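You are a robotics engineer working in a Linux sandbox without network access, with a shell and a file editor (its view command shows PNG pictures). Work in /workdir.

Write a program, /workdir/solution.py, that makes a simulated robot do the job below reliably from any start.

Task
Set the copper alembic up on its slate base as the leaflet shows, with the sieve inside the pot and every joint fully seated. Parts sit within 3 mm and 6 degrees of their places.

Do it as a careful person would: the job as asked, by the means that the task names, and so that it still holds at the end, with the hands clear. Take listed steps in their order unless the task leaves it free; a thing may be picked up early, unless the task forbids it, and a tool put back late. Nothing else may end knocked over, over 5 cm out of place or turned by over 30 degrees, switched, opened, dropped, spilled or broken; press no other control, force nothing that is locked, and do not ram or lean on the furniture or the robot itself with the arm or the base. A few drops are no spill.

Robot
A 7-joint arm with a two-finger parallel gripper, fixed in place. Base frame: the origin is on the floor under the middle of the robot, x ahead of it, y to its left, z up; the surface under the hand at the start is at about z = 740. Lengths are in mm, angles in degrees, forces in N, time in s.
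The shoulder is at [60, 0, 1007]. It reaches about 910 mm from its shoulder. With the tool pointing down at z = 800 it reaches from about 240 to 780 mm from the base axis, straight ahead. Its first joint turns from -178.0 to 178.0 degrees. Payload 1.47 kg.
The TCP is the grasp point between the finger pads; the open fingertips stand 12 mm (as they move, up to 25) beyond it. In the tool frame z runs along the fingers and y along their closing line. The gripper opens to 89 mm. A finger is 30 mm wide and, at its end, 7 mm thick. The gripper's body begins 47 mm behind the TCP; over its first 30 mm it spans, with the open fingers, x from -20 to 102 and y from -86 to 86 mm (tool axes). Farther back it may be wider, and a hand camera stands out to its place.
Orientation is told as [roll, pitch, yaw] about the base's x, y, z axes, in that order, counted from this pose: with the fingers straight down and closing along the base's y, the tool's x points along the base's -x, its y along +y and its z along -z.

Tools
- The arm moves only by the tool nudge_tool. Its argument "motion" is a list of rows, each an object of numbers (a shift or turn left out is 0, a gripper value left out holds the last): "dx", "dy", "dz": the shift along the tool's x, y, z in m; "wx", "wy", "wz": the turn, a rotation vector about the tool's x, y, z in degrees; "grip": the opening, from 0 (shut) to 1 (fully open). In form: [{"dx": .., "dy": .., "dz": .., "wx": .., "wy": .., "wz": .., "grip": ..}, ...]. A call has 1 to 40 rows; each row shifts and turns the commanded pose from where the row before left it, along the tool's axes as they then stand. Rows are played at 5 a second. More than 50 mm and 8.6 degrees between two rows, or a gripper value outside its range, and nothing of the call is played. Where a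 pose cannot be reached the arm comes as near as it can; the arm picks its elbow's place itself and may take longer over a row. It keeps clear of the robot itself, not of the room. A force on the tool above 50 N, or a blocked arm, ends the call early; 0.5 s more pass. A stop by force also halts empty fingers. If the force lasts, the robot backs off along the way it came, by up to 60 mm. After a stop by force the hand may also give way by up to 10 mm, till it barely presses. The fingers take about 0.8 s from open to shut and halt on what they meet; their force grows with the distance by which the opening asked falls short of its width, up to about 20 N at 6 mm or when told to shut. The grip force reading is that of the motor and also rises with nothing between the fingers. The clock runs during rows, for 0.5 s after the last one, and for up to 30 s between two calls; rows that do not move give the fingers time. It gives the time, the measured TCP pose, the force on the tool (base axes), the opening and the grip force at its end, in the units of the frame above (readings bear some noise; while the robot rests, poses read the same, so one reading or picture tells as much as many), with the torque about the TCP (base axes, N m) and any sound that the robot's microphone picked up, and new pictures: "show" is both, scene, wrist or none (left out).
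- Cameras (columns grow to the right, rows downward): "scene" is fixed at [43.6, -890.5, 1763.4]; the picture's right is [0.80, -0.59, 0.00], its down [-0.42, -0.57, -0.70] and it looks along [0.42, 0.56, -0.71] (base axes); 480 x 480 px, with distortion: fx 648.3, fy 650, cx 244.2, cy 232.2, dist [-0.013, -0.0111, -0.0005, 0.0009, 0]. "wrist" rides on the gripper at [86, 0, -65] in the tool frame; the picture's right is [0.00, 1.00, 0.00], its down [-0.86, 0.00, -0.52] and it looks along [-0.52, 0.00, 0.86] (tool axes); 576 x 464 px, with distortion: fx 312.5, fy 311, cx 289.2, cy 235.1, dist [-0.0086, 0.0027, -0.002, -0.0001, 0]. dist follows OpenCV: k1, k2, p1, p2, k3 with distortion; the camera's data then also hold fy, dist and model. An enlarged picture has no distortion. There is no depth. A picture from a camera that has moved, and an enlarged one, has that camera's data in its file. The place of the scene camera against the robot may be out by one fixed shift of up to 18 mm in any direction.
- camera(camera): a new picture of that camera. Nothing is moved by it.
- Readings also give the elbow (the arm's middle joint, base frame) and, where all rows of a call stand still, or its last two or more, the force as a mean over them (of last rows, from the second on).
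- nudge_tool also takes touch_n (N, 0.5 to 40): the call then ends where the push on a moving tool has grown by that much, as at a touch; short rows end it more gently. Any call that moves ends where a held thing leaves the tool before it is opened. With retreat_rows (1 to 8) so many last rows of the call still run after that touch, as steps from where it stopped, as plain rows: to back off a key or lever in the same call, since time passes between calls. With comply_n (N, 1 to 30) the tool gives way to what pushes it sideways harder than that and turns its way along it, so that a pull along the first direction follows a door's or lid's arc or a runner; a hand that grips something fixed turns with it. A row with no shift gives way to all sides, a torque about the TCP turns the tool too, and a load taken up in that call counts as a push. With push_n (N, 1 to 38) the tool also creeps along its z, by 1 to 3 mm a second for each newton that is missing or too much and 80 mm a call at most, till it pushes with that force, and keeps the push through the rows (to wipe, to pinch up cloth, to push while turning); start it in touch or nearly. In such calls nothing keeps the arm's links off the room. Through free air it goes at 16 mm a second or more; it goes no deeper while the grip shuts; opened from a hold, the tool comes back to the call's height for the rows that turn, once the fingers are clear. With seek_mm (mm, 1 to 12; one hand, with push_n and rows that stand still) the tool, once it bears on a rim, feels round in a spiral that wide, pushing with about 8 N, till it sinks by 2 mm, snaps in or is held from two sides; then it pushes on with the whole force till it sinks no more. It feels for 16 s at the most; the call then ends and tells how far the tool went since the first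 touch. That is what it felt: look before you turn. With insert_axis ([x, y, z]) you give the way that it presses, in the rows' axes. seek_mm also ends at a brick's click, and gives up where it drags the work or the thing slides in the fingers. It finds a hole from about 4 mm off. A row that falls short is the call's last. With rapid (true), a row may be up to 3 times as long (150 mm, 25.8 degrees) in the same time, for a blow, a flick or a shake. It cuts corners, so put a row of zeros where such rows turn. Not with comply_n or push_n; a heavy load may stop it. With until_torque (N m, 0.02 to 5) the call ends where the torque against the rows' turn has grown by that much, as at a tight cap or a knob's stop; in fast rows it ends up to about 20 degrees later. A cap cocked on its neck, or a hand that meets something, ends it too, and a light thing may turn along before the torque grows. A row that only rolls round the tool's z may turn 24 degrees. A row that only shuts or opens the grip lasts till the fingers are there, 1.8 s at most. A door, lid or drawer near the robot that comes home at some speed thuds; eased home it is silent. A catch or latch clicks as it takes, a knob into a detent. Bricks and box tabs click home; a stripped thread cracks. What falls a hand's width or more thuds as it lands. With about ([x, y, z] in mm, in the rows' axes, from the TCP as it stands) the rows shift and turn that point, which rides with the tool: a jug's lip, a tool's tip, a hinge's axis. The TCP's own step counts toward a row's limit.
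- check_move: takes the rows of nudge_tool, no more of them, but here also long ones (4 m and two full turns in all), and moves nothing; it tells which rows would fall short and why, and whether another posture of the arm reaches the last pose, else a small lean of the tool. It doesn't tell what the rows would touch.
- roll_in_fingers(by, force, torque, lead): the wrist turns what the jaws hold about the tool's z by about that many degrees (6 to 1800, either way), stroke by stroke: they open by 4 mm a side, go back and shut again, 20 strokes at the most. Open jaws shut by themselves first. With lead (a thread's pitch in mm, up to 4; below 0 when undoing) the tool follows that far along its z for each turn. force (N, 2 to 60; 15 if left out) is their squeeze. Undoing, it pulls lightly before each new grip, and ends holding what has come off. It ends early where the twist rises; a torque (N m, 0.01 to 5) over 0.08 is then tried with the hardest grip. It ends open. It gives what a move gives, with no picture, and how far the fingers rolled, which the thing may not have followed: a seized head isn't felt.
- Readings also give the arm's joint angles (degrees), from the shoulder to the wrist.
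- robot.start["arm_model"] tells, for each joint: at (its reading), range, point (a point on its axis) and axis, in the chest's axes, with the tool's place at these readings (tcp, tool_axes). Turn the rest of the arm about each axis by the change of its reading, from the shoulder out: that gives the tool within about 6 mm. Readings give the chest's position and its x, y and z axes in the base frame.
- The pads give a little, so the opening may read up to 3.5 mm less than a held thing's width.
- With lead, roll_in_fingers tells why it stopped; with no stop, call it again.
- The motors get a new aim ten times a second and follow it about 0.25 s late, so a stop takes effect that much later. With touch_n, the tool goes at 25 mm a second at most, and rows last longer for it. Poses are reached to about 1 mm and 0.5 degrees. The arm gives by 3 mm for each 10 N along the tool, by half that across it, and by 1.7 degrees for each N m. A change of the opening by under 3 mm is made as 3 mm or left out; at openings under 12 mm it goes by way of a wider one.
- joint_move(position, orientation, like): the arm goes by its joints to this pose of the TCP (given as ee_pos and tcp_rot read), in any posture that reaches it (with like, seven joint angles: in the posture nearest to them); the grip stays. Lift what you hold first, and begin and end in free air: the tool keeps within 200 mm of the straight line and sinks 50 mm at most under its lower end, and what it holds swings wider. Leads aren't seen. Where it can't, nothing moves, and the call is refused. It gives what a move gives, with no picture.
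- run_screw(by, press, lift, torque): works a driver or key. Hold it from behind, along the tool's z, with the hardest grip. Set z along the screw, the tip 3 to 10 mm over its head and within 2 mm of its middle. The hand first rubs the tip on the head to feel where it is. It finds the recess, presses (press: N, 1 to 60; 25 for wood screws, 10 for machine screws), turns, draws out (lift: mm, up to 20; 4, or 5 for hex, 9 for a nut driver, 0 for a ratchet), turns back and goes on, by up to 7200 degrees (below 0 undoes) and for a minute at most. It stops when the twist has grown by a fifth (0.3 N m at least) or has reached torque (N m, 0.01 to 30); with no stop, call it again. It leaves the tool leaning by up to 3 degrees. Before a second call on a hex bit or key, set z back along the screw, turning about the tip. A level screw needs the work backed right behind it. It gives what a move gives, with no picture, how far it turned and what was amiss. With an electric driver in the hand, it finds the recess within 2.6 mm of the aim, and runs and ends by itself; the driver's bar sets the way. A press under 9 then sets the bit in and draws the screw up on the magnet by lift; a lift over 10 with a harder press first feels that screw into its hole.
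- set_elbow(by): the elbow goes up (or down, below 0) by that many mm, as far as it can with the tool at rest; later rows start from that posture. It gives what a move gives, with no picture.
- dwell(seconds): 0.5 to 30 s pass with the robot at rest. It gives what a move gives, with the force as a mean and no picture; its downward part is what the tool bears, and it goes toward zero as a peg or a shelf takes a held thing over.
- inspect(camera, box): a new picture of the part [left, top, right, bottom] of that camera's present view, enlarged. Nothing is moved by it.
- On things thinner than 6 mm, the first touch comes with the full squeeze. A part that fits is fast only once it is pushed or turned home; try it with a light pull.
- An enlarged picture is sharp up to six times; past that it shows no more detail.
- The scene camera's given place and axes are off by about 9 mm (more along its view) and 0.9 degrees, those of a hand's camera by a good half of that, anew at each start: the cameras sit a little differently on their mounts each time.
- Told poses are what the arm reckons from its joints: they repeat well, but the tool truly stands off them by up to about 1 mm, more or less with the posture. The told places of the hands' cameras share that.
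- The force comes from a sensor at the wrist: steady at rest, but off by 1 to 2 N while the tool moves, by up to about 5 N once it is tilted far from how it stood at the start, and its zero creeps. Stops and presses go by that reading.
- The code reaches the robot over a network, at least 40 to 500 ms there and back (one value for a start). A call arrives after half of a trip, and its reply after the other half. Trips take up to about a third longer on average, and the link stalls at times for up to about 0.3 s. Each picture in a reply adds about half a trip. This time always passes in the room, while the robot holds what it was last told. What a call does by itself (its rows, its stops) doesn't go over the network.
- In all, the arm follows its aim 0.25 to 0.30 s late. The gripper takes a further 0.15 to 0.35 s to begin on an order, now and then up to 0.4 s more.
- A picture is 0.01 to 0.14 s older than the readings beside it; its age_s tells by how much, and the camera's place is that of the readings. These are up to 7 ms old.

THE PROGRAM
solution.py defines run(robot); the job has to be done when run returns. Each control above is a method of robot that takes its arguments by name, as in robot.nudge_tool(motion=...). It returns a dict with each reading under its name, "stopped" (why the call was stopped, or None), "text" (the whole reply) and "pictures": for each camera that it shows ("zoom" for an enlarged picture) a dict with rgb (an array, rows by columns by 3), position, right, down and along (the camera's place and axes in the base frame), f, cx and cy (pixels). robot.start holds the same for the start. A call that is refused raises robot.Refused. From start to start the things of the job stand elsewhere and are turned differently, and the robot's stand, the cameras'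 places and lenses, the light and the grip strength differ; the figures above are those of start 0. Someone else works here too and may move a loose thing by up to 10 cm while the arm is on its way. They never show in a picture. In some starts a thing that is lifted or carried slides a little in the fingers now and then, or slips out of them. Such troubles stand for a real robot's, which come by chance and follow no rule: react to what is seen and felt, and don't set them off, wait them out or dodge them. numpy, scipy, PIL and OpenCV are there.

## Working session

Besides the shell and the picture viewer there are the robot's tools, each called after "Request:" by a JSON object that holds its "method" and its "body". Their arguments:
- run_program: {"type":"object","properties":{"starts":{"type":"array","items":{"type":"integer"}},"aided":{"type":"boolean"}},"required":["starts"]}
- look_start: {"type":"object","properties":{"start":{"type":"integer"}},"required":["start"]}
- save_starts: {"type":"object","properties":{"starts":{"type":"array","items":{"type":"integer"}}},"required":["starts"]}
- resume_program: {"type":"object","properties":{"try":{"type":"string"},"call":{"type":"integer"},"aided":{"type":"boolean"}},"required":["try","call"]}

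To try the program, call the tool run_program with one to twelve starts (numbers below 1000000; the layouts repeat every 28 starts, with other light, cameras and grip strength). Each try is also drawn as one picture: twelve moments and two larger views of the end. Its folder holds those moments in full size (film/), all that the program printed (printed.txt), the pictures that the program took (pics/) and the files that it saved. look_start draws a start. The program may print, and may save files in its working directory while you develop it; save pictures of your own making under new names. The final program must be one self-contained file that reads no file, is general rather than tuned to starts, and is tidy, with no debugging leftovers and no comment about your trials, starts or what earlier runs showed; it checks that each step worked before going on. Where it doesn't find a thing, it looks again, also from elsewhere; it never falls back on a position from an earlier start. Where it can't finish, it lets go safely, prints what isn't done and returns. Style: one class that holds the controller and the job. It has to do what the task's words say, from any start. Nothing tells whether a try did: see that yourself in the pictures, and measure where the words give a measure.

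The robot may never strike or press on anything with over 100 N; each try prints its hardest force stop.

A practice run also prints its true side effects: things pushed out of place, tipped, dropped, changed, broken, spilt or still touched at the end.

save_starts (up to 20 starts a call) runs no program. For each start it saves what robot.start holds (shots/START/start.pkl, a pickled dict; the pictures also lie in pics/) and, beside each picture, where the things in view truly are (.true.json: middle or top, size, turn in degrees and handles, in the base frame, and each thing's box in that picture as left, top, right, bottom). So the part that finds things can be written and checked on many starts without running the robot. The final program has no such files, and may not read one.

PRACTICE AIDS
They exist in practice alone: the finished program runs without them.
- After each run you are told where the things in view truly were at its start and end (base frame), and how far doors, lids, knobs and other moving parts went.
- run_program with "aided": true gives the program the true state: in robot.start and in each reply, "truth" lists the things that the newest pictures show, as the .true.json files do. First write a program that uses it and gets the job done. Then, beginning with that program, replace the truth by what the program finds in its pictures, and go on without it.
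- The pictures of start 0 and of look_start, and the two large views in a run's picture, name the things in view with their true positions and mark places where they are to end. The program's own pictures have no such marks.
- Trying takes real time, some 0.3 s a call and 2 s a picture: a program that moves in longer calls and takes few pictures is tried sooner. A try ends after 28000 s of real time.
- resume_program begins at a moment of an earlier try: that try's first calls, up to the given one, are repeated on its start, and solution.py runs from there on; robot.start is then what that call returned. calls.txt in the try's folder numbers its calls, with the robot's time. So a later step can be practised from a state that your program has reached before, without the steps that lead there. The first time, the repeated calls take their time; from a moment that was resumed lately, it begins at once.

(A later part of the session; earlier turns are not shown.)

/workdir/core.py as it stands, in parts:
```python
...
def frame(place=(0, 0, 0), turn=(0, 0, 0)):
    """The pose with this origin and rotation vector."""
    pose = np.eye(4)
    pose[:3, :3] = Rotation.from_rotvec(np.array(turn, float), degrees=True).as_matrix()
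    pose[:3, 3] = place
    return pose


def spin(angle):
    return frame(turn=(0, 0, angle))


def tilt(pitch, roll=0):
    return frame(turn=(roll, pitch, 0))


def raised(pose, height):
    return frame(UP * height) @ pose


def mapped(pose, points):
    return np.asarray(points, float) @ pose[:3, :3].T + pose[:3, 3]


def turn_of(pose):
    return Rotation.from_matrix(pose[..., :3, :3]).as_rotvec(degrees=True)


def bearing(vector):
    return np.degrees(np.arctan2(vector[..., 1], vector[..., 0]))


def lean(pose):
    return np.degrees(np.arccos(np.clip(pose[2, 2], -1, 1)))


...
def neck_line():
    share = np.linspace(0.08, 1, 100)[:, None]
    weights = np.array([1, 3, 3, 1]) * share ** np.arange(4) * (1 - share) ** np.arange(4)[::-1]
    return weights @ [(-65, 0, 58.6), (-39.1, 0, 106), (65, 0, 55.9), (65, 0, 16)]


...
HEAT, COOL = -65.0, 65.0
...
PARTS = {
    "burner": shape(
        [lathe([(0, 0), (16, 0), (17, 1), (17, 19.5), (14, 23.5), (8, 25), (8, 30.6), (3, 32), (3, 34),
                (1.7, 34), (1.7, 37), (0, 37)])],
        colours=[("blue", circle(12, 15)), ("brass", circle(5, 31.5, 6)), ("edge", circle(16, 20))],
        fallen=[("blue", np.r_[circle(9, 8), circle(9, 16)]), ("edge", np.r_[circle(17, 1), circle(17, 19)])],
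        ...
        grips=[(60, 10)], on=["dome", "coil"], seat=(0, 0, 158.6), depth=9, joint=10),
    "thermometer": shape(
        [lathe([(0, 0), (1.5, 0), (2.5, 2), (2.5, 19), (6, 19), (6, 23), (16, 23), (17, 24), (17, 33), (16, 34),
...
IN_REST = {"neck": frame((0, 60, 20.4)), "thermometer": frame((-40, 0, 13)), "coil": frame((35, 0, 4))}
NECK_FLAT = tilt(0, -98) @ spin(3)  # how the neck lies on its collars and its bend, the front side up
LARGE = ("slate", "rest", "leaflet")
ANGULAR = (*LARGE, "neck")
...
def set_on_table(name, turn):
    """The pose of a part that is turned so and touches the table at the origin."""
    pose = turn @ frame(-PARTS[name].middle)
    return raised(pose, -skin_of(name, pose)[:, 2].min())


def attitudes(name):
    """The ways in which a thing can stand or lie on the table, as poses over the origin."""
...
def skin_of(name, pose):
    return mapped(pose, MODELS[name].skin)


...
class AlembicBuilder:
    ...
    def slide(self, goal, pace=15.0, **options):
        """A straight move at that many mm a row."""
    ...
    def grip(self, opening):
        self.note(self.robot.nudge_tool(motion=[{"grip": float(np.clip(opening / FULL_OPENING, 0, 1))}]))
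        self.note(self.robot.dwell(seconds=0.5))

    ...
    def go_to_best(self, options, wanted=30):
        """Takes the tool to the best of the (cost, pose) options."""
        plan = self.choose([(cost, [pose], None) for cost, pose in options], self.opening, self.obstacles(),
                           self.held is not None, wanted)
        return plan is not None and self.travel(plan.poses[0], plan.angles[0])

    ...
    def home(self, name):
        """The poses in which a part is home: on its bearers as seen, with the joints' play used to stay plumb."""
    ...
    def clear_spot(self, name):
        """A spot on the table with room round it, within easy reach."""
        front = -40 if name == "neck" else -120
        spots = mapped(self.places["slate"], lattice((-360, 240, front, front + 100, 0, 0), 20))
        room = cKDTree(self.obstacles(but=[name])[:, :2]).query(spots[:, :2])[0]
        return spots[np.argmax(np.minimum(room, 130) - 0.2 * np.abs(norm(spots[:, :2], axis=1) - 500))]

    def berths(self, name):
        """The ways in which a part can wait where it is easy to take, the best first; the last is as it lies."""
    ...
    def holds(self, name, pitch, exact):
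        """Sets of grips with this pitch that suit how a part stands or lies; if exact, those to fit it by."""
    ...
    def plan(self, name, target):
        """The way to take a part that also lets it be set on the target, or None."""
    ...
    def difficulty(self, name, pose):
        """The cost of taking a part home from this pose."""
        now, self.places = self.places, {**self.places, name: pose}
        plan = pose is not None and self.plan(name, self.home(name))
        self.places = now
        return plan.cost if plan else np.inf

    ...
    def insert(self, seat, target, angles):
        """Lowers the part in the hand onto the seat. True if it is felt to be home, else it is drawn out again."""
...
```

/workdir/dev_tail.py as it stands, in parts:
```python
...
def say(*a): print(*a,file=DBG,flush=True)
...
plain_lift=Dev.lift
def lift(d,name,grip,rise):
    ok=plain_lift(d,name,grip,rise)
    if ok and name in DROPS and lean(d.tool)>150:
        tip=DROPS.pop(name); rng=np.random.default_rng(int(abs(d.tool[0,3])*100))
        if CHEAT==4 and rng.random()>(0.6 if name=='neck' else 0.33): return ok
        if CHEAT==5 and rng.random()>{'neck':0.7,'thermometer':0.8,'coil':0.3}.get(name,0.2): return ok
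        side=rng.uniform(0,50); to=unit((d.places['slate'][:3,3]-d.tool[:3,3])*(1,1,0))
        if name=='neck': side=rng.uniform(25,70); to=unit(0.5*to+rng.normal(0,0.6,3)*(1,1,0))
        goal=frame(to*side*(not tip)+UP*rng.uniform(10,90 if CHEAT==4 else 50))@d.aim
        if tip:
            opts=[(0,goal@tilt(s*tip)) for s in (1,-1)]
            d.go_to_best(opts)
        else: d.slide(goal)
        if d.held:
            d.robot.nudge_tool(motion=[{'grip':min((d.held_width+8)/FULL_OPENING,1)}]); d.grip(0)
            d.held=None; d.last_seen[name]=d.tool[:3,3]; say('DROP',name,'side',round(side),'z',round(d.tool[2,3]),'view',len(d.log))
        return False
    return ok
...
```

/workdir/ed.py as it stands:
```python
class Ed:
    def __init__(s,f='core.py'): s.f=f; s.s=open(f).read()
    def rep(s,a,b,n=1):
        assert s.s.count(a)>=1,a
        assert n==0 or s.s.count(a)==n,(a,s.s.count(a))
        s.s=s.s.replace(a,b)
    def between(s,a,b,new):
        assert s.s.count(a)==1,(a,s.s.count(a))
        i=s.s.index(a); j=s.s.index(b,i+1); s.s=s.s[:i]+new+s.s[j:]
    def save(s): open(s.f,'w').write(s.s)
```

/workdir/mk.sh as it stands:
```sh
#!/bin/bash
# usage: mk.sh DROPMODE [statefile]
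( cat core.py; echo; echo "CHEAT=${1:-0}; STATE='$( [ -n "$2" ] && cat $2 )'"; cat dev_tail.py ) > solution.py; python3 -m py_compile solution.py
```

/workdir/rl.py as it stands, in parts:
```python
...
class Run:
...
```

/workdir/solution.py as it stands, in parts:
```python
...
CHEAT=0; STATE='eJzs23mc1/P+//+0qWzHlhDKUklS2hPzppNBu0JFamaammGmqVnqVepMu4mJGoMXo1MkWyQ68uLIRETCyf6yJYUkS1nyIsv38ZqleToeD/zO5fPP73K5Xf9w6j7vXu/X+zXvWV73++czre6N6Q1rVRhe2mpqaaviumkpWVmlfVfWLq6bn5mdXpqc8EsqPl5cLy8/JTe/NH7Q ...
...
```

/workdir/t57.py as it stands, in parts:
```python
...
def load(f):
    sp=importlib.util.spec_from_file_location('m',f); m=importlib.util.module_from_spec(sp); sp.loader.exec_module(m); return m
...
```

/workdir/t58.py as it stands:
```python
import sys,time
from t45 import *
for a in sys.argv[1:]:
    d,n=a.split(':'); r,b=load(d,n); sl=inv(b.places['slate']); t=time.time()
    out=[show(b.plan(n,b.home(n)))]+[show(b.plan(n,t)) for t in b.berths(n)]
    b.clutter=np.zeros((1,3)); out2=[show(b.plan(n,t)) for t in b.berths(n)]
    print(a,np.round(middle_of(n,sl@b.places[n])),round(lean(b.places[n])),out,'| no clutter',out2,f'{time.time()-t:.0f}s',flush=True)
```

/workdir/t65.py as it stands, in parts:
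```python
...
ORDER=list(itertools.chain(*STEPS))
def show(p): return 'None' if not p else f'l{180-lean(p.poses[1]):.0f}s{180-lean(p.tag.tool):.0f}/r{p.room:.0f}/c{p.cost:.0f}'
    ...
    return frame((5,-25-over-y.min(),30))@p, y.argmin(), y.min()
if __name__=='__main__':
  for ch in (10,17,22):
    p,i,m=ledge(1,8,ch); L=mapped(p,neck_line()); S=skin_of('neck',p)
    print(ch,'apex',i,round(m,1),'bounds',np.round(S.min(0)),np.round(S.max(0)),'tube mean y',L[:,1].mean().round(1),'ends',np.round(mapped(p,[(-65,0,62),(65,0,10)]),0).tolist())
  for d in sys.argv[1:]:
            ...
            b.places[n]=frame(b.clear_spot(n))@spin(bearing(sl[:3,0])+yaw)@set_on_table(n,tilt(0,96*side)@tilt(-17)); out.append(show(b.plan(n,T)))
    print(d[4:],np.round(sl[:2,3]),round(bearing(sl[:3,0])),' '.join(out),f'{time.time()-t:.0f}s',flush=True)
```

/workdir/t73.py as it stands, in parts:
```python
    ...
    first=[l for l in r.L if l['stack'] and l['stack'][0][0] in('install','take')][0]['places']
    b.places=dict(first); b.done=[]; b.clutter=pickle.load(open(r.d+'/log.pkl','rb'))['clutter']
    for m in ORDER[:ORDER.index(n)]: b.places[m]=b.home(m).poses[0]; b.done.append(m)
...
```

```bash
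cd /workdir && cat > t74.py <<'E'
"""wrong side up, true attitude: via the rest's edge"""
import sys,time
from t65 import *
def ledge(over,ch,x):
    p=set_on_table('neck',spin(ch)@tilt(0,98)@spin(-3))
    y=mapped(p,neck_line())[:,1]
    return frame((x,-25-over-y.min(),30))@p
if __name__=='__main__':
  for ch in (0,10,17,25):
    p=ledge(10,ch,5); L=mapped(p,neck_line()); S=skin_of('neck',p)
    print(ch,'apex',L[:,1].argmin(),'over',np.flatnonzero(L[:,1]<-25)[[0,-1]],'bounds',np.round(S.min(0)),np.round(S.max(0)),'tube mean y',L[:,1].mean().round(1),'ends',np.round(mapped(p,[(-65,0,62),(65,0,10)]),0).tolist())
  for d in sys.argv[1:]:
    r=Run('runs/'+d); b=r.b; b.held=None; n='neck'
    first=[l for l in r.L if l['stack'] and l['stack'][0][0] in('install','take')][0]['places']
    b.places=dict(first); b.done=[]; b.clutter=pickle.load(open(r.d+'/log.pkl','rb'))['clutter']
    for m in ORDER[:ORDER.index(n)]: b.places[m]=b.home(m).poses[0]; b.done.append(m)
    sl=first['slate']; t=time.time(); out=[]
    spot=frame(b.clear_spot(n))@spin(bearing(-sl[:3,1]))
    seat=b.places['rest']@ledge(10,17,5)
    T=Record(poses=[seat],on=[],below=[],depth=10,joint=10,exact=False)
    for y in (0,120,240):
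        b.places[n]=spot@set_on_table(n,spin(y)@tilt(0,98)@spin(-3)); out.append(show(b.plan(n,T)))
    b.places[n]=seat; g=b.berths(n)
    print(d[4:],np.round(sl[:2,3]),'therm',np.round(mapped(inv(first['rest']),first['thermometer'][:3,3])[:2]),'to ledge',out,'home',show(b.plan(n,b.home(n))),'rest',show(b.plan(n,next(g))),'swung',show(b.plan(n,next(g))),f'{time.time()-t:.0f}s',flush=True)
E
export OMP_NUM_THREADS=1
(timeout 560 python3 t74.py 028_start{84,85,86,87,88,89} > tmp/a.txt 2>&1 &) ; timeout 560 python3 t74.py 028_start{90,91,92,93,94,95} > tmp/b.txt 2>&1; sleep 8; cat tmp/a.txt; tail -n +5 tmp/b.txt
```

```text
0 apex 22 over [ 0 48] bounds [-68. -43.  30.] [78. 43. 50.] tube mean y -15.6 ends [[-60.0, -20.0, 40.0], [70.0, 33.0, 40.0]]
10 apex 15 over [ 0 38] bounds [-66. -49.  30.] [73. 60. 50.] tube mean y -8.0 ends [[-55.0, -25.0, 40.0], [63.0, 49.0, 40.0]]
17 apex 11 over [ 0 33] bounds [-62. -53.  30.] [67. 71. 50.] tube mean y -2.1 ends [[-51.0, -28.0, 40.0], [58.0, 60.0, 40.0]]
25 apex 7 over [ 0 28] bounds [-58. -55.  30.] [60. 82. 50.] tube mean y 4.7 ends [[-45.0, -31.0, 40.0], [50.0, 71.0, 40.0]]
start84 [ 610. -189.] therm [ 62. 104.] to ledge ['l17s90/r12/c97', 'l4s102/r13/c91', 'l4s102/r13/c87'] home None rest None swung l47s57/r8/c120 15s
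start85 [530. 332.] therm [ 48. 147.] to ledge ['l17s90/r12/c101', 'l17s90/r12/c98', 'l4s102/r13/c94'] home None rest None swung l31s67/r11/c89 17s
start86 [424. 368.] therm [-52. -83.] to ledge ['l17s90/r12/c99', 'l17s90/r12/c98', 'l4s102/r13/c95'] home None rest None swung l37s67/r14/c77 21s
start87 [424. 368.] therm [-260.  119.] to ledge ['l17s90/r12/c100', 'l17s90/r12/c99', 'l4s102/r13/c96'] home None rest None swung l54s56/r17/c71 22s
start88 [510. -89.] therm [-163. -109.] to ledge ['l17s90/r12/c100', 'l17s90/r12/c100', 'l4s102/r13/c94'] home None rest None swung l54s56/r17/c81 22s
start89 [530. 333.] therm [  27. -166.] to ledge ['l17s90/r12/c101', 'l17s90/r12/c98', 'l4s102/r13/c95'] home None rest None swung l31s67/r11/c89 17s
start90 [495. 297.] therm [-100.  120.] to ledge ['l17s90/r12/c99', 'l17s90/r12/c99', 'l4s102/r13/c94'] home None rest None swung l31s67/r11/c90 19s
start91 [388. 403.] therm [ -59. -155.] to ledge ['l8s90/r10/c105', 'l17s90/r12/c98', 'l4s102/r13/c96'] home None rest None swung l37s67/r14/c75 21s
start92 [424. 367.] therm [ 70. 111.] to ledge ['l17s90/r12/c98', 'l17s90/r12/c97', 'l4s102/r13/c94'] home None rest None swung l54s56/r17/c70 21s
start93 [353. 368.] therm [ 55. 117.] to ledge ['l8s90/r10/c105', 'l8s90/r10/c106', 'l4s102/r13/c96'] home None rest None swung l54s56/r17/c74 24s
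start94 [495. 367.] therm [-238.  110.] to ledge ['l8s90/r10/c106', 'l17s90/r12/c96', 'l4s102/r13/c93'] home None rest None swung l39s74/r14/c83 18s
start95 [495. 227.] therm [ -82. -134.] to ledge ['l8s90/r10/c107', 'l17s90/r12/c99', 'l4s102/r13/c94'] home None rest None swung l31s67/r11/c90 20s
```

```bash
cd /workdir && sed -i 's/for ch in (0,10,17,25)/for ch in (-10,-14,-17,-21)/; s/ledge(10,17,5)/ledge(10,-15,5)/' t74.py
export OMP_NUM_THREADS=1
(timeout 560 python3 t74.py 028_start{84,85,86,87,88,89} > tmp/a.txt 2>&1 &) ; timeout 560 python3 t74.py 028_start{90,91,92,93,94,95} > tmp/b.txt 2>&1; sleep 8; cat tmp/a.txt; tail -n +5 tmp/b.txt
```

```text
-10 apex 31 over [ 6 59] bounds [-73. -40.  30.] [83. 28. 50.] tube mean y -21.6 ends [[-62.0, -12.0, 40.0], [75.0, 17.0, 40.0]]
-14 apex 36 over [10 64] bounds [-74. -40.  30.] [84. 22. 50.] tube mean y -23.4 ends [[-63.0, -9.0, 40.0], [76.0, 11.0, 40.0]]
-17 apex 39 over [12 68] bounds [-76. -40.  30.] [85. 18. 50.] tube mean y -24.4 ends [[-63.0, -6.0, 40.0], [77.0, 7.0, 40.0]]
-21 apex 44 over [16 74] bounds [-77. -40.  30.] [86. 19. 50.] tube mean y -25.3 ends [[-63.0, -1.0, 40.0], [77.0, 1.0, 40.0]]
start84 [ 610. -189.] therm [ 62. 104.] to ledge ['l20s78/r11/c100', 'l4s102/r11/c104', 'l35s66/r16/c94'] home None rest None swung l47s57/r20/c78 17s
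start85 [530. 332.] therm [ 48. 147.] to ledge ['l20s78/r11/c103', 'l20s78/r11/c100', 'l25s78/r17/c93'] home None rest None swung l49s51/r21/c58 18s
start86 [424. 368.] therm [-52. -83.] to ledge ['l15s102/r18/c75', 'l15s102/r13/c81', 'l15s102/r18/c71'] home None rest None swung l38s61/r16/c69 22s
start87 [424. 368.] therm [-260.  119.] to ledge ['l15s102/r18/c76', 'l15s102/r13/c83', 'l15s102/r18/c72'] home None rest None swung l49s51/r21/c60 22s
start88 [510. -89.] therm [-163. -109.] to ledge ['l15s102/r18/c83', 'l15s102/r18/c71', 'l15s102/r18/c72'] home None rest None swung l49s51/r21/c61 24s
start89 [530. 333.] therm [  27. -166.] to ledge ['l20s78/r11/c104', 'l20s78/r11/c100', 'l25s78/r17/c94'] home None rest None swung l49s51/r21/c59 18s
start90 [495. 297.] therm [-100.  120.] to ledge ['l20s78/r11/c103', 'l20s78/r11/c102', 'l25s78/r17/c90'] home None rest None swung l49s51/r21/c59 19s
start91 [388. 403.] therm [ -59. -155.] to ledge ['l15s102/r18/c73', 'l15s102/r11/c87', 'l15s102/r18/c71'] home None rest None swung l46s52/r20/c64 22s
start92 [424. 367.] therm [ 70. 111.] to ledge ['l15s102/r18/c74', 'l15s102/r13/c80', 'l15s102/r17/c73'] home None rest None swung l49s51/r21/c59 21s
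start93 [353. 368.] therm [ 55. 117.] to ledge ['l21s114/r23/c69', 'l21s114/r23/c58', 'l15s102/r17/c73'] home None rest None swung l55s48/r21/c67 24s
start94 [495. 367.] therm [-238.  110.] to ledge ['l20s78/r11/c101', 'l20s78/r11/c98', 'l20s78/r11/c101'] home None rest None swung l49s51/r21/c59 19s
start95 [495. 227.] therm [ -82. -134.] to ledge ['l20s78/r11/c104', 'l20s78/r11/c104', 'l25s78/r17/c91'] home None rest None swung l46s52/r20/c65 22s
```

```bash
cd /workdir && cat > tmp/x.py <<'E'
import sys; sys.path.insert(0,'.')
from t74 import *
p=ledge(9,-14,-4); print(np.round(p[:3,3],1)); print(np.abs(p-frame(p[:3,3])@spin(-14)@tilt(0,98)@spin(-3)).max())
print(np.round(IN_REST['neck']@frame((HEAT,0,0),(0,0,-130))@frame((-HEAT,0,0)),2))
print(cKDTree(skin_of('thermometer',IN_REST['thermometer'])).query(skin_of('neck',p))[0].min())
E
python3 tmp/x.py; grep -n "def berths" -A26 core.py
```

```text
[ 6.2 36.7 45.2]
0.0
[[  -0.64    0.77    0.   -106.78]
 [  -0.77   -0.64    0.     10.21]
 [   0.      0.      1.     20.4 ]
 [   0.      0.      0.      1.  ]]
6.703132498018192
1262:    def berths(self, name):
1263-        """The ways in which a part can wait where it is easy to take, the best first; the last is as it lies."""
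1264-        part = PARTS[name]
1265-        rolls, compass = [spin(yaw) for yaw in range(0, 360, 15)], [spin(yaw) for yaw in range(0, 360, 90)]
1266-        spot = frame(self.clear_spot(name)) @ spin(bearing(-self.places["slate"][:3, 1]))
1267-        if name == "thermometer" and "rest" in self.places:
1268-            yield Record(poses=[self.places["rest"] @ IN_REST[name] @ roll for roll in rolls], on=["rest"],
1269-                         below=["rest"], depth=20, joint=10, exact=False)
1270-        if name == "neck":  # in the rest, or hung in it by one end and swung round; else flat, handily if may be
1271-            for swing, joint in ((0, 30), (-130, 10)) if "rest" in self.places else ():
1272-                seat = self.places["rest"] @ IN_REST[name] @ frame((HEAT, 0, 0), (0, 0, swing)) @ frame((-HEAT, 0, 0))
1273-                yield Record(poses=[seat], on=[], below=[], depth=20, joint=joint, exact=True)
1274-            flat = [set_on_table(name, roll @ NECK_FLAT) for roll in rolls]
1275-            ways = [sorted(flat, key=lambda pose: self.difficulty(name, spot @ pose))[:3], flat]
1276-        else:
1277-            poses = [pose for pose in attitudes(name) if lean(pose) < 140]
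1278-            poses[1:1] = [set_on_table(name, tilt(slant)) for slant in getattr(part, "tipped", ())]
1279-            ways = [[turn @ pose @ roll for turn in compass[:1 if lean(pose) < 1 or name == "coil" else 4]
1280-                     for roll in rolls] for pose in poses]
1281-        present = self.places[name] if name in self.places else self.tool @ self.in_hand
1282-        ways.append([set_on_table(name, roll @ frame(turn=turn_of(present))) for roll in rolls])
1283-        for poses in ways:
1284-            yield Record(poses=[spot @ pose for pose in poses], on=[], below=[], depth=10, joint=10, exact=False)
1285-
1286-    def holds(self, name, pitch, exact):
1287-        """Sets of grips with this pitch that suit how a part stands or lies; if exact, those to fit it by."""
1288-        pose, part, yaws = self.places[name], PARTS[name], np.arange(0, 360, 15)
```

```bash
cd /workdir && cat > e11.py <<'E'
from ed import Ed
e=Ed()
s=open('core.py').read()
a=s.index('    def berths(self, name):'); b=s.index('    def holds(self, name, pitch, exact):')
e.rep(s[a:b],'''    def berths(self, name):
        """The ways in which a part can wait where it is easy to take, the best first; the last is as it lies."""
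        def berth(poses, depth=10, joint=10, on=(), exact=False):
            return Record(poses=poses, on=on, below=on, depth=depth, joint=joint, exact=exact)

        rest = self.places.get("rest")
        present = self.places[name] if name in self.places else self.tool @ self.in_hand
        rolls, compass = [spin(yaw) for yaw in range(0, 360, 15)], [spin(yaw) for yaw in range(0, 360, 90)]
        spot = frame(self.clear_spot(name)) @ spin(bearing(-self.places["slate"][:3, 1]))
        if name == "thermometer" and rest is not None:
            yield berth([rest @ IN_REST[name] @ roll for roll in rolls], 20, on=["rest"])
        if name == "neck" and rest is not None:
            yield berth([rest @ IN_REST[name]], 20, 30, exact=True)
            yield berth([rest @ NECK_HUNG], 20, exact=True)
            if present[2, 1] > 0.7:
                yield berth([rest @ NECK_OVER_EDGE])
        if name == "neck":
            flat = [spot @ set_on_table(name, roll @ NECK_FLAT) for roll in rolls]
            yield berth(sorted(flat, key=lambda pose: self.difficulty(name, pose))[:3])
            yield berth(flat)
        else:
            poses = [pose for pose in attitudes(name) if lean(pose) < 140]
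            poses[1:1] = [set_on_table(name, tilt(slant)) for slant in getattr(PARTS[name], "tipped", ())]
            for pose in poses:
                turns = compass[:1 if lean(pose) < 1 or name == "coil" else 4]
                yield berth([spot @ turn @ pose @ roll for turn in turns for roll in rolls])
        yield berth([spot @ set_on_table(name, roll @ frame(turn=turn_of(present))) for roll in rolls])

''')
e.rep('''NECK_FLAT = tilt(0, -98) @ spin(3)  # how the neck lies on its collars and its bend, the front side up
''','''# A fallen neck is stood up in stages. Lying face up it can go straight home. Lying face down it is first laid over
# the rest's edge, where the fingers get round it, and then hung in the rest by one end, swung round.
NECK_FLAT = tilt(0, -98) @ spin(3)
NECK_OVER_EDGE = frame((6, 36.7, 45.2), (0, 0, -14)) @ tilt(0, 98) @ spin(-3)
NECK_HUNG = IN_REST["neck"] @ frame((HEAT, 0, 0), (0, 0, -130)) @ frame((-HEAT, 0, 0))
''')
e.save()
E
python3 e11.py && python3 - <<'E'
s=open('/workdir/dev_tail.py').read()
s=s.replace("def lift(d,name,grip,rise):\n    ok=plain_lift(d,name,grip,rise)\n","""LAY=[CHEAT==6]
def lift(d,name,grip,rise):
    ok=plain_lift(d,name,grip,rise)
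    if ok and name=='neck' and LAY[0]:
        LAY[0]=False; rng=np.random.default_rng(int(abs(d.tool[0,3])*100)); side=1 if rng.random()<0.7 else -1
        spot=frame(d.clear_spot('neck')+rng.normal(0,15,3)*(1,1,0))
        for roll in (55,45,35):
            if d.go_to_best([(30*rng.random(),raised(spot@set_on_table('neck',spin(k)@tilt(0,roll*side)@tilt(-17)),5)@inv(d.in_hand)) for k in range(0,360,15)],wanted=15): break
        if d.held:
            d.grip(60); d.held=None; d.last_seen[name]=d.tool[:3,3]; d.slide(d.aim@frame((0,0,-80)),pace=8); say('DROP',name,'side',side,'roll',roll,'view',len(d.log))
        return False
""")
open('/workdir/dev_tail.py','w').write(s)
E
./mk.sh 6 && OMP_NUM_THREADS=1 python3 t58.py 028_start91:neck 027_start30:neck
```

```text
028_start91:neck [-259.  -39.   65.] 90 ['lean14 r4 c158', 'None', 'None', 'None', 'None', 'lean17 r64 c10'] | no clutter ['None', 'None', 'None', 'None', 'lean17 r64 c10'] 106s
027_start30:neck [228. 118.   9.] 98 ['None', 'None', 'None', 'lean20 r11 c101', 'None', 'None', 'lean4 r23 c19'] | no clutter ['None', 'None', 'lean20 r11 c101', 'None', 'None', 'lean4 r23 c19'] 108s
```

Request:
{"method": "run_program", "body": {"starts": [196,197,198,199,200,201,202,203,204,205,206,207], "aided": true}}

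```text
start 196: the program ran to its end; ended at 907 s after 477 calls; force stops 1, the hardest at 51 N; side effects: og vetiver broken; picture: runs/031_start196/film.png
truly, at the start (base frame, mm): spirit burner middle [546.0, 139.0, 758.0], turned 98.0 degrees; glass receiver middle [436.0, -247.0, 760.0], turned -80.0 degrees; black stove middle [470.0, -88.0, 766.0], turned 48.0 degrees; brass stand middle [709.0, 189.0, 773.0], turned -179.0 degrees; copper pot middle [476.0, 32.0, 774.0], turned 13.0 degrees; plant sieve middle [474.0, -182.0, 756.0], turned -2.0 degrees; copper column middle [610.0, 46.0, 763.0], turned -31.0 degrees; onion dome middle [711.0, 38.0, 769.0], turned 137.0 degrees; cooling bucket middle [479.0, -516.0, 776.0], turned -83.0 degrees; cooling coil middle [475.0, -460.0, 763.0], turned 43.0 degrees; swan neck middle [665.0, -440.0, 803.0], turned -90.0 degrees; dial thermometer middle [710.0, -502.0, 757.0], turned -35.0 degrees; blue capped bottle middle [470.0, 274.0, 777.0], turned -90.0 degrees; pink capped bottle middle [534.0, 274.0, 777.0], turned -90.0 degrees; orange capped bottle middle [470.0, 337.0, 777.0], turned -90.0 degrees; black capped bottle middle [534.0, 337.0, 777.0], turned -90.0 degrees
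truly, at the end (base frame, mm): spirit burner middle [610.0, -126.0, 772.0], turned 68.0 degrees; glass receiver middle [610.0, -255.0, 774.0], turned -65.0 degrees; black stove middle [610.0, -126.0, 780.0], turned 48.0 degrees; brass stand middle [611.0, -255.0, 787.0], turned 136.0 degrees; copper pot middle [610.0, -126.0, 833.0], turned -2.0 degrees; copper column middle [610.0, -126.0, 880.0], turned -45.0 degrees; onion dome middle [611.0, -126.0, 922.0], turned 122.0 degrees; cooling bucket middle [611.0, -255.0, 849.0], turned -53.0 degrees; cooling coil middle [611.0, -255.0, 853.0], turned -29.0 degrees; swan neck middle [543.0, 80.0, 749.0], turned -148.0 degrees; dial thermometer middle [710.0, -502.0, 757.0], turned -35.0 degrees; pink capped bottle middle [534.0, 274.0, 777.0], turned -90.0 degrees; black capped bottle middle [534.0, 337.0, 777.0], turned -90.0 degrees; orange capped bottle middle [470.0, 337.0, 777.0], turned -90.0 degrees; coffee bean jar middle [615.0, 300.0, 760.0], turned -90.0 degrees; white capped bottle middle [470.0, 400.0, 777.0], turned -90.0 degrees
CRASH ine 989, in candidates
    found = (self.tumbled if name == "neck" else self.resting)(name, layer, ground, origin)
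  File "solution.py", line 941, in resting
    shifted = [np.roll(layer(z)[material], (-y, -x), (0, 1)) for x, y, z in cells]
                       ~~~~~~~~^^^^^^^^^^
KeyError: 'blue'

start 197: the program ran to its end; ended at 2046 s after 861 calls; force stops 0; side effects: none; picture: runs/031_start197/film.png
truly, at the start (base frame, mm): spirit burner middle [336.0, 598.0, 758.0], turned 142.0 degrees; glass receiver middle [541.0, 145.0, 760.0], turned -153.0 degrees; black stove middle [554.0, 463.0, 766.0], turned 22.0 degrees; brass stand middle [200.0, 557.0, 773.0], turned -135.0 degrees; copper pot middle [274.0, 384.0, 774.0], turned 129.0 degrees; plant sieve middle [383.0, 460.0, 756.0], turned -90.0 degrees; copper column middle [376.0, 286.0, 763.0], turned 75.0 degrees; onion dome middle [312.0, 506.0, 769.0], turned 57.0 degrees; cooling bucket middle [594.0, 67.0, 776.0], turned 121.0 degrees; cooling coil middle [699.0, 82.0, 763.0], turned 41.0 degrees; swan neck middle [746.0, 195.0, 803.0], turned -45.0 degrees; dial thermometer middle [841.0, 224.0, 757.0], turned 14.0 degrees; slate alembic base middle [530.0, 332.0, 751.0], turned -45.0 degrees
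truly, at the end (base frame, mm): spirit burner middle [485.0, 379.0, 772.0], turned 118.0 degrees; glass receiver middle [576.0, 287.0, 774.0], turned -138.0 degrees; black stove middle [484.0, 379.0, 780.0], turned 20.0 degrees; brass stand middle [576.0, 286.0, 787.0], turned -174.0 degrees; copper pot middle [485.0, 379.0, 833.0], turned 118.0 degrees; copper column middle [485.0, 378.0, 880.0], turned 78.0 degrees; onion dome middle [485.0, 379.0, 922.0], turned 29.0 degrees; cooling bucket middle [576.0, 287.0, 849.0], turned 136.0 degrees; cooling coil middle [575.0, 287.0, 853.0], turned -171.0 degrees; swan neck middle [530.0, 333.0, 941.0], turned -46.0 degrees; dial thermometer middle [485.0, 379.0, 982.0], turned 36.0 degrees; slate alembic base middle [530.0, 332.0, 751.0], turned -45.0 degrees; alembic leaflet middle [707.0, 608.0, 873.0], turned -31.0 degrees
The alembic is set up.

start 198: the program ran to its end; ended at 1917 s after 817 calls; force stops 0; side effects: none; picture: runs/031_start198/film.png
truly, at the start (base frame, mm): spirit burner middle [289.0, 340.0, 758.0], turned 116.0 degrees; glass receiver middle [338.0, 239.0, 760.0], turned -143.0 degrees; black stove middle [527.0, 451.0, 766.0], turned 133.0 degrees; brass stand middle [179.0, 760.0, 773.0], turned 98.0 degrees; copper pot middle [151.0, 460.0, 774.0], turned 13.0 degrees; plant sieve middle [279.0, 503.0, 756.0], turned -140.0 degrees; copper column middle [365.0, 573.0, 763.0], turned -163.0 degrees; onion dome middle [216.0, 580.0, 769.0], turned 101.0 degrees; cooling bucket middle [522.0, 67.0, 776.0], turned -7.0 degrees; cooling coil middle [680.0, 294.0, 763.0], turned -105.0 degrees; swan neck middle [640.0, 230.0, 803.0], turned -45.0 degrees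; dial thermometer middle [503.0, 165.0, 757.0], turned 171.0 degrees; slate alembic base middle [424.0, 368.0, 751.0], turned -45.0 degrees; blue capped bottle middle [-3.0, 597.0, 777.0], turned -45.0 degrees; pink capped bottle middle [42.0, 642.0, 777.0], turned -45.0 degrees
truly, at the end (base frame, mm): spirit burner middle [379.0, 414.0, 772.0], turned 116.0 degrees; glass receiver middle [471.0, 322.0, 774.0], turned -143.0 degrees; black stove middle [379.0, 414.0, 780.0], turned 147.0 degrees; brass stand middle [470.0, 321.0, 787.0], turned 53.0 degrees; copper pot middle [379.0, 414.0, 833.0], turned -17.0 degrees; copper column middle [380.0, 414.0, 880.0], turned -178.0 degrees; onion dome middle [379.0, 414.0, 922.0], turned 72.0 degrees; cooling bucket middle [470.0, 322.0, 849.0], turned 23.0 degrees; cooling coil middle [470.0, 321.0, 853.0], turned -166.0 degrees; swan neck middle [424.0, 368.0, 941.0], turned -46.0 degrees; dial thermometer middle [379.0, 414.0, 982.0], turned -159.0 degrees; slate alembic base middle [424.0, 368.0, 751.0], turned -45.0 degrees; alembic leaflet middle [596.0, 646.0, 873.0], turned -45.0 degrees
The alembic is set up.

start 199: the program ran to its end; ended at 2968 s after 1300 calls; force stops 0; side effects: none; picture: runs/031_start199/film.png
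truly, at the start (base frame, mm): spirit burner middle [272.0, 349.0, 758.0], turned 162.0 degrees; glass receiver middle [534.0, 407.0, 760.0], turned 65.0 degrees; black stove middle [257.0, 625.0, 766.0], turned 88.0 degrees; brass stand middle [292.0, 774.0, 773.0], turned 142.0 degrees; copper pot middle [126.0, 518.0, 774.0], turned -56.0 degrees; plant sieve middle [401.0, 192.0, 756.0], turned -129.0 degrees; copper column middle [329.0, 500.0, 763.0], turned -135.0 degrees; onion dome middle [449.0, 544.0, 769.0], turned 137.0 degrees; cooling bucket middle [574.0, 74.0, 776.0], turned 136.0 degrees; cooling coil middle [492.0, 150.0, 763.0], turned 173.0 degrees; swan neck middle [640.0, 230.0, 803.0], turned -45.0 degrees; dial thermometer middle [496.0, 454.0, 757.0], turned -17.0 degrees; slate alembic base middle [424.0, 368.0, 751.0], turned -45.0 degrees
truly, at the end (base frame, mm): spirit burner middle [379.0, 414.0, 772.0], turned 162.0 degrees; glass receiver middle [471.0, 322.0, 774.0], turned 66.0 degrees; black stove middle [378.0, 414.0, 780.0], turned 72.0 degrees; brass stand middle [470.0, 321.0, 787.0], turned 142.0 degrees; copper pot middle [379.0, 413.0, 833.0], turned -87.0 degrees; copper column middle [379.0, 413.0, 880.0], turned -150.0 degrees; onion dome middle [379.0, 413.0, 922.0], turned 139.0 degrees; cooling bucket middle [471.0, 321.0, 849.0], turned 166.0 degrees; cooling coil middle [471.0, 321.0, 853.0], turned -141.0 degrees; swan neck middle [425.0, 367.0, 941.0], turned -45.0 degrees; dial thermometer middle [378.0, 414.0, 982.0], turned -3.0 degrees; slate alembic base middle [424.0, 368.0, 751.0], turned -45.0 degrees; alembic leaflet middle [634.0, 566.0, 873.0], turned -45.0 degrees
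The alembic is set up.

start 200: the program ran to its end; ended at 1500 s after 731 calls; force stops 0; side effects: none; picture: runs/031_start200/film.png
truly, at the start (base frame, mm): spirit burner middle [656.0, 286.0, 758.0], turned -147.0 degrees; glass receiver middle [370.0, -242.0, 760.0], turned -74.0 degrees; black stove middle [633.0, -97.0, 766.0], turned 147.0 degrees; brass stand middle [491.0, 273.0, 773.0], turned -117.0 degrees; copper pot middle [501.0, 126.0, 774.0], turned -85.0 degrees; plant sieve middle [390.0, -85.0, 756.0], turned 101.0 degrees; copper column middle [380.0, 143.0, 763.0], turned -4.0 degrees; onion dome middle [385.0, 61.0, 769.0], turned 174.0 degrees; cooling bucket middle [389.0, -364.0, 776.0], turned -141.0 degrees; cooling coil middle [650.0, -316.0, 763.0], turned 9.0 degrees; swan neck middle [565.0, -340.0, 803.0], turned -90.0 degrees; dial thermometer middle [395.0, -179.0, 757.0], turned 43.0 degrees; slate alembic base middle [510.0, -90.0, 751.0], turned -90.0 degrees; pink capped bottle middle [434.0, 374.0, 777.0], turned -90.0 degrees; blue capped bottle middle [370.0, 374.0, 777.0], turned -90.0 degrees; coffee bean jar middle [515.0, 400.0, 760.0], turned -90.0 degrees
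truly, at the end (base frame, mm): spirit burner middle [511.0, -25.0, 772.0], turned -177.0 degrees; glass receiver middle [510.0, -155.0, 774.0], turned -59.0 degrees; black stove middle [510.0, -25.0, 780.0], turned 147.0 degrees; brass stand middle [510.0, -156.0, 787.0], turned -162.0 degrees; copper pot middle [510.0, -25.0, 833.0], turned -99.0 degrees; copper column middle [510.0, -25.0, 880.0], turned -34.0 degrees; onion dome middle [510.0, -26.0, 922.0], turned 160.0 degrees; cooling bucket middle [510.0, -156.0, 849.0], turned -111.0 degrees; cooling coil middle [510.0, -156.0, 853.0], turned 153.0 degrees; swan neck middle [510.0, -91.0, 941.0], turned -90.0 degrees; dial thermometer middle [511.0, -26.0, 982.0], turned 76.0 degrees; slate alembic base middle [510.0, -90.0, 751.0], turned -90.0 degrees; alembic leaflet middle [827.0, -153.0, 873.0], turned -91.0 degrees
The alembic is set up.

start 201: the program ran to its end; ended at 1524 s after 753 calls; force stops 0; side effects: none; picture: runs/031_start201/film.png
truly, at the start (base frame, mm): spirit burner middle [177.0, 535.0, 758.0], turned 23.0 degrees; glass receiver middle [536.0, 100.0, 760.0], turned -43.0 degrees; black stove middle [393.0, 283.0, 766.0], turned -52.0 degrees; brass stand middle [375.0, 479.0, 773.0], turned 176.0 degrees; copper pot middle [268.0, 425.0, 774.0], turned 122.0 degrees; plant sieve middle [511.0, 502.0, 756.0], turned -166.0 degrees; copper column middle [449.0, 553.0, 763.0], turned 64.0 degrees; onion dome middle [335.0, 614.0, 769.0], turned 5.0 degrees; cooling bucket middle [453.0, 205.0, 776.0], turned -137.0 degrees; cooling coil middle [593.0, 129.0, 763.0], turned -136.0 degrees; swan neck middle [746.0, 195.0, 803.0], turned -45.0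 degrees; dial thermometer middle [607.0, 15.0, 757.0], turned -167.0 degrees; slate alembic base middle [530.0, 332.0, 751.0], turned -45.0 degrees; blue capped bottle middle [103.0, 561.0, 777.0], turned -45.0 degrees; pink capped bottle middle [148.0, 607.0, 777.0], turned -45.0 degrees
truly, at the end (base frame, mm): spirit burner middle [484.0, 378.0, 772.0], turned 67.0 degrees; glass receiver middle [575.0, 286.0, 774.0], turned -26.0 degrees; black stove middle [484.0, 378.0, 780.0], turned -52.0 degrees; brass stand middle [576.0, 286.0, 787.0], turned 146.0 degrees; copper pot middle [484.0, 378.0, 833.0], turned 93.0 degrees; copper column middle [484.0, 379.0, 880.0], turned 49.0 degrees; onion dome middle [484.0, 379.0, 922.0], turned -24.0 degrees; cooling bucket middle [576.0, 287.0, 849.0], turned -137.0 degrees; cooling coil middle [576.0, 287.0, 853.0], turned -151.0 degrees; swan neck middle [530.0, 333.0, 941.0], turned -45.0 degrees; dial thermometer middle [484.0, 379.0, 982.0], turned -123.0 degrees; slate alembic base middle [530.0, 332.0, 751.0], turned -45.0 degrees; alembic leaflet middle [820.0, 486.0, 873.0], turned -62.0 degrees
The alembic is set up.

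start 202: the program ran to its end; ended at 2213 s after 1015 calls; force stops 0; side effects: none; picture: runs/031_start202/film.png
truly, at the start (base frame, mm): spirit burner middle [397.0, 430.0, 758.0], turned 33.0 degrees; glass receiver middle [610.0, -48.0, 760.0], turned -121.0 degrees; black stove middle [320.0, 305.0, 766.0], turned -60.0 degrees; brass stand middle [279.0, 448.0, 773.0], turned -1.0 degrees; copper pot middle [276.0, 661.0, 774.0], turned -151.0 degrees; plant sieve middle [520.0, 437.0, 756.0], turned -164.0 degrees; copper column middle [648.0, 342.0, 763.0], turned 46.0 degrees; onion dome middle [188.0, 487.0, 769.0], turned 118.0 degrees; cooling bucket middle [663.0, 1.0, 776.0], turned -61.0 degrees; cooling coil middle [531.0, 34.0, 763.0], turned -3.0 degrees; swan neck middle [711.0, 159.0, 803.0], turned -45.0 degrees; dial thermometer middle [681.0, 272.0, 757.0], turned -87.0 degrees; blue capped bottle middle [68.0, 526.0, 777.0], turned -45.0 degrees; pink capped bottle middle [113.0, 571.0, 777.0], turned -45.0 degrees; orange capped bottle middle [23.0, 571.0, 777.0], turned -45.0 degrees; black capped bottle middle [68.0, 616.0, 777.0], turned -45.0 degrees
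truly, at the end (base frame, mm): spirit burner middle [449.0, 344.0, 772.0], turned 17.0 degrees; glass receiver middle [541.0, 252.0, 774.0], turned -92.0 degrees; black stove middle [449.0, 343.0, 780.0], turned -75.0 degrees; brass stand middle [541.0, 252.0, 787.0], turned -31.0 degrees; copper pot middle [449.0, 343.0, 833.0], turned 179.0 degrees; copper column middle [450.0, 343.0, 880.0], turned 61.0 degrees; onion dome middle [450.0, 344.0, 922.0], turned 88.0 degrees; cooling bucket middle [540.0, 252.0, 849.0], turned -31.0 degrees; cooling coil middle [541.0, 252.0, 853.0], turned -160.0 degrees; swan neck middle [495.0, 298.0, 941.0], turned -45.0 degrees; dial thermometer middle [449.0, 345.0, 982.0], turned -72.0 degrees; slate alembic base middle [495.0, 297.0, 751.0], turned -45.0 degrees; alembic leaflet middle [720.0, 506.0, 873.0], turned -47.0 degrees
The alembic is set up.

start 203: the program ran to its end; ended at 1236 s after 659 calls; force stops 0; side effects: none; picture: runs/031_start203/film.png
truly, at the start (base frame, mm): spirit burner middle [54.0, 527.0, 758.0], turned -30.0 degrees; glass receiver middle [391.0, 232.0, 760.0], turned 111.0 degrees; black stove middle [142.0, 484.0, 766.0], turned 138.0 degrees; brass stand middle [453.0, 512.0, 773.0], turned 15.0 degrees; copper pot middle [198.0, 712.0, 774.0], turned -13.0 degrees; plant sieve middle [254.0, 378.0, 756.0], turned -52.0 degrees; copper column middle [103.0, 594.0, 763.0], turned 99.0 degrees; onion dome middle [240.0, 580.0, 769.0], turned 67.0 degrees; cooling bucket middle [698.0, 419.0, 776.0], turned -64.0 degrees; cooling coil middle [588.0, 200.0, 800.0], turned -45.0 degrees; swan neck middle [605.0, 265.0, 803.0], turned -45.0 degrees; dial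 thermometer middle [411.0, 154.0, 757.0], turned 4.0 degrees; slate alembic base middle [389.0, 403.0, 751.0], turned -45.0 degrees
truly, at the end (base frame, mm): spirit burner middle [343.0, 449.0, 772.0], turned -60.0 degrees; glass receiver middle [435.0, 357.0, 774.0], turned 125.0 degrees; black stove middle [343.0, 450.0, 780.0], turned 108.0 degrees; brass stand middle [435.0, 358.0, 787.0], turned 0.0 degrees; copper pot middle [343.0, 450.0, 833.0], turned -43.0 degrees; copper column middle [343.0, 450.0, 880.0], turned 69.0 degrees; onion dome middle [343.0, 450.0, 922.0], turned 52.0 degrees; cooling bucket middle [435.0, 358.0, 849.0], turned -49.0 degrees; cooling coil middle [435.0, 357.0, 853.0], turned -17.0 degrees; swan neck middle [389.0, 404.0, 941.0], turned -45.0 degrees; dial thermometer middle [344.0, 449.0, 982.0], turned 34.0 degrees; slate alembic base middle [389.0, 403.0, 751.0], turned -45.0 degrees; alembic leaflet middle [533.0, 693.0, 873.0], turned -44.0 degrees
The alembic is set up.

start 204: the program ran to its end; ended at 1458 s after 751 calls; force stops 0; side effects: none; picture: runs/031_start204/film.png
truly, at the start (base frame, mm): spirit burner middle [265.0, 323.0, 758.0], turned 168.0 degrees; glass receiver middle [523.0, 114.0, 760.0], turned 69.0 degrees; black stove middle [127.0, 444.0, 766.0], turned 129.0 degrees; brass stand middle [188.0, 714.0, 773.0], turned -160.0 degrees; copper pot middle [216.0, 502.0, 774.0], turned -114.0 degrees; plant sieve middle [538.0, 460.0, 756.0], turned -123.0 degrees; copper column middle [294.0, 610.0, 763.0], turned 15.0 degrees; onion dome middle [449.0, 559.0, 769.0], turned 152.0 degrees; cooling bucket middle [392.0, 180.0, 776.0], turned 107.0 degrees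; cooling coil middle [657.0, 322.0, 763.0], turned -178.0 degrees; swan neck middle [640.0, 230.0, 803.0], turned -45.0 degrees; dial thermometer middle [727.0, 217.0, 757.0], turned 22.0 degrees; slate alembic base middle [424.0, 368.0, 751.0], turned -45.0 degrees
truly, at the end (base frame, mm): spirit burner middle [378.0, 414.0, 772.0], turned 168.0 degrees; glass receiver middle [470.0, 322.0, 774.0], turned 99.0 degrees; black stove middle [378.0, 414.0, 780.0], turned 99.0 degrees; brass stand middle [471.0, 322.0, 787.0], turned 155.0 degrees; copper pot middle [378.0, 414.0, 833.0], turned -129.0 degrees; copper column middle [378.0, 415.0, 880.0], turned 0.0 degrees; onion dome middle [379.0, 414.0, 922.0], turned 152.0 degrees; cooling bucket middle [471.0, 322.0, 849.0], turned 121.0 degrees; cooling coil middle [471.0, 322.0, 853.0], turned -157.0 degrees; swan neck middle [425.0, 368.0, 941.0], turned -45.0 degrees; dial thermometer middle [379.0, 414.0, 982.0], turned 52.0 degrees; slate alembic base middle [424.0, 368.0, 751.0], turned -45.0 degrees; alembic leaflet middle [571.0, 661.0, 873.0], turned -45.0 degrees
The alembic is set up.

start 205: the program ran to its end; ended at 1479 s after 731 calls; force stops 0; side effects: none; picture: runs/031_start205/film.png
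truly, at the start (base frame, mm): spirit burner middle [13.0, 582.0, 758.0], turned -93.0 degrees; glass receiver middle [437.0, 125.0, 760.0], turned -80.0 degrees; black stove middle [239.0, 298.0, 766.0], turned 126.0 degrees; brass stand middle [111.0, 629.0, 773.0], turned -159.0 degrees; copper pot middle [139.0, 517.0, 774.0], turned -37.0 degrees; plant sieve middle [527.0, 99.0, 756.0], turned 49.0 degrees; copper column middle [371.0, 505.0, 763.0], turned -148.0 degrees; onion dome middle [327.0, 590.0, 769.0], turned -135.0 degrees; cooling bucket middle [328.0, 221.0, 776.0], turned -56.0 degrees; cooling coil middle [589.0, 318.0, 763.0], turned -156.0 degrees; swan neck middle [569.0, 230.0, 803.0], turned -45.0 degrees; dial thermometer middle [649.0, 232.0, 757.0], turned 168.0 degrees; slate alembic base middle [353.0, 368.0, 751.0], turned -45.0 degrees; pink capped bottle middle [-28.0, 642.0, 777.0], turned -45.0 degrees; blue capped bottle middle [-74.0, 597.0, 777.0], turned -45.0 degrees; coffee bean jar middle [10.0, 718.0, 760.0], turned -45.0 degrees
truly, at the end (base frame, mm): spirit burner middle [307.0, 413.0, 772.0], turned -123.0 degrees; glass receiver middle [400.0, 323.0, 774.0], turned -45.0 degrees; black stove middle [307.0, 414.0, 780.0], turned 126.0 degrees; brass stand middle [399.0, 322.0, 787.0], turned 165.0 degrees; copper pot middle [307.0, 414.0, 833.0], turned -66.0 degrees; copper column middle [307.0, 414.0, 880.0], turned -152.0 degrees; onion dome middle [307.0, 415.0, 922.0], turned -150.0 degrees; cooling bucket middle [399.0, 323.0, 849.0], turned -56.0 degrees; cooling coil middle [399.0, 323.0, 853.0], turned -157.0 degrees; swan neck middle [353.0, 369.0, 941.0], turned -45.0 degrees; dial thermometer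 middle [308.0, 415.0, 982.0], turned -146.0 degrees; slate alembic base middle [353.0, 368.0, 751.0], turned -45.0 degrees; alembic leaflet middle [557.0, 617.0, 873.0], turned -51.0 degrees
The alembic is set up.

start 206: the program ran to its end; ended at 1441 s after 669 calls; force stops 0; side effects: none; picture: runs/031_start206/film.png
truly, at the start (base frame, mm): spirit burner middle [292.0, 619.0, 758.0], turned -36.0 degrees; glass receiver middle [574.0, 129.0, 760.0], turned 143.0 degrees; black stove middle [401.0, 291.0, 766.0], turned 110.0 degrees; brass stand middle [221.0, 666.0, 773.0], turned -141.0 degrees; copper pot middle [312.0, 765.0, 774.0], turned -60.0 degrees; plant sieve middle [579.0, 39.0, 756.0], turned -2.0 degrees; copper column middle [278.0, 527.0, 763.0], turned 92.0 degrees; onion dome middle [417.0, 575.0, 769.0], turned 170.0 degrees; cooling bucket middle [510.0, 164.0, 776.0], turned 114.0 degrees; cooling coil middle [619.0, 54.0, 763.0], turned -25.0 degrees; swan neck middle [711.0, 230.0, 803.0], turned -45.0 degrees; dial thermometer middle [576.0, 433.0, 757.0], turned -153.0 degrees; blue capped bottle middle [68.0, 597.0, 777.0], turned -45.0 degrees; orange capped bottle middle [23.0, 641.0, 777.0], turned -45.0 degrees; pink capped bottle middle [113.0, 642.0, 777.0], turned -45.0 degrees; black capped bottle middle [68.0, 687.0, 777.0], turned -45.0 degrees
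truly, at the end (base frame, mm): spirit burner middle [449.0, 414.0, 772.0], turned -51.0 degrees; glass receiver middle [540.0, 322.0, 774.0], turned 173.0 degrees; black stove middle [449.0, 414.0, 780.0], turned 110.0 degrees; brass stand middle [541.0, 322.0, 787.0], turned 105.0 degrees; copper pot middle [449.0, 414.0, 833.0], turned -90.0 degrees; copper column middle [448.0, 414.0, 880.0], turned 61.0 degrees; onion dome middle [449.0, 414.0, 922.0], turned 156.0 degrees; cooling bucket middle [541.0, 321.0, 849.0], turned 129.0 degrees; cooling coil middle [540.0, 321.0, 853.0], turned 81.0 degrees; swan neck middle [495.0, 367.0, 941.0], turned -46.0 degrees; dial thermometer middle [450.0, 414.0, 982.0], turned -154.0 degrees; slate alembic base middle [495.0, 368.0, 751.0], turned -45.0 degrees; alembic leaflet middle [687.0, 612.0, 873.0], turned -39.0 degrees
The alembic is set up.

start 207: the program ran to its end; ended at 1921 s after 860 calls; force stops 0; side effects: none; picture: runs/031_start207/film.png
truly, at the start (base frame, mm): spirit burner middle [318.0, 410.0, 758.0], turned 77.0 degrees; glass receiver middle [635.0, 275.0, 760.0], turned 43.0 degrees; black stove middle [346.0, 227.0, 766.0], turned -136.0 degrees; brass stand middle [203.0, 452.0, 773.0], turned -90.0 degrees; copper pot middle [272.0, 329.0, 774.0], turned -43.0 degrees; plant sieve middle [674.0, -60.0, 756.0], turned -74.0 degrees; copper column middle [561.0, 333.0, 763.0], turned 9.0 degrees; onion dome middle [473.0, 415.0, 769.0], turned 102.0 degrees; cooling bucket middle [788.0, 104.0, 776.0], turned 64.0 degrees; cooling coil middle [565.0, -85.0, 763.0], turned 17.0 degrees; swan neck middle [711.0, 89.0, 803.0], turned -45.0 degrees; dial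 thermometer middle [516.0, 8.0, 757.0], turned -38.0 degrees; slate alembic base middle [495.0, 226.0, 751.0], turned -45.0 degrees; pink capped bottle middle [113.0, 501.0, 777.0], turned -45.0 degrees; blue capped bottle middle [68.0, 455.0, 777.0], turned -45.0 degrees; coffee bean jar middle [152.0, 576.0, 760.0], turned -45.0 degrees
truly, at the end (base frame, mm): spirit burner middle [448.0, 272.0, 772.0], turned 49.0 degrees; glass receiver middle [541.0, 180.0, 774.0], turned 22.0 degrees; black stove middle [449.0, 272.0, 780.0], turned -136.0 degrees; brass stand middle [541.0, 180.0, 787.0], turned -147.0 degrees; copper pot middle [449.0, 272.0, 833.0], turned -55.0 degrees; copper column middle [449.0, 272.0, 880.0], turned 9.0 degrees; onion dome middle [449.0, 272.0, 922.0], turned 87.0 degrees; cooling bucket middle [541.0, 180.0, 849.0], turned 64.0 degrees; cooling coil middle [541.0, 179.0, 853.0], turned -158.0 degrees; swan neck middle [495.0, 225.0, 941.0], turned -45.0 degrees; dial thermometer middle [450.0, 272.0, 982.0], turned -7.0 degrees; slate alembic base middle [495.0, 226.0, 751.0], turned -45.0 degrees; alembic leaflet middle [715.0, 452.0, 873.0], turned -38.0 degrees
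The alembic is set up.
```

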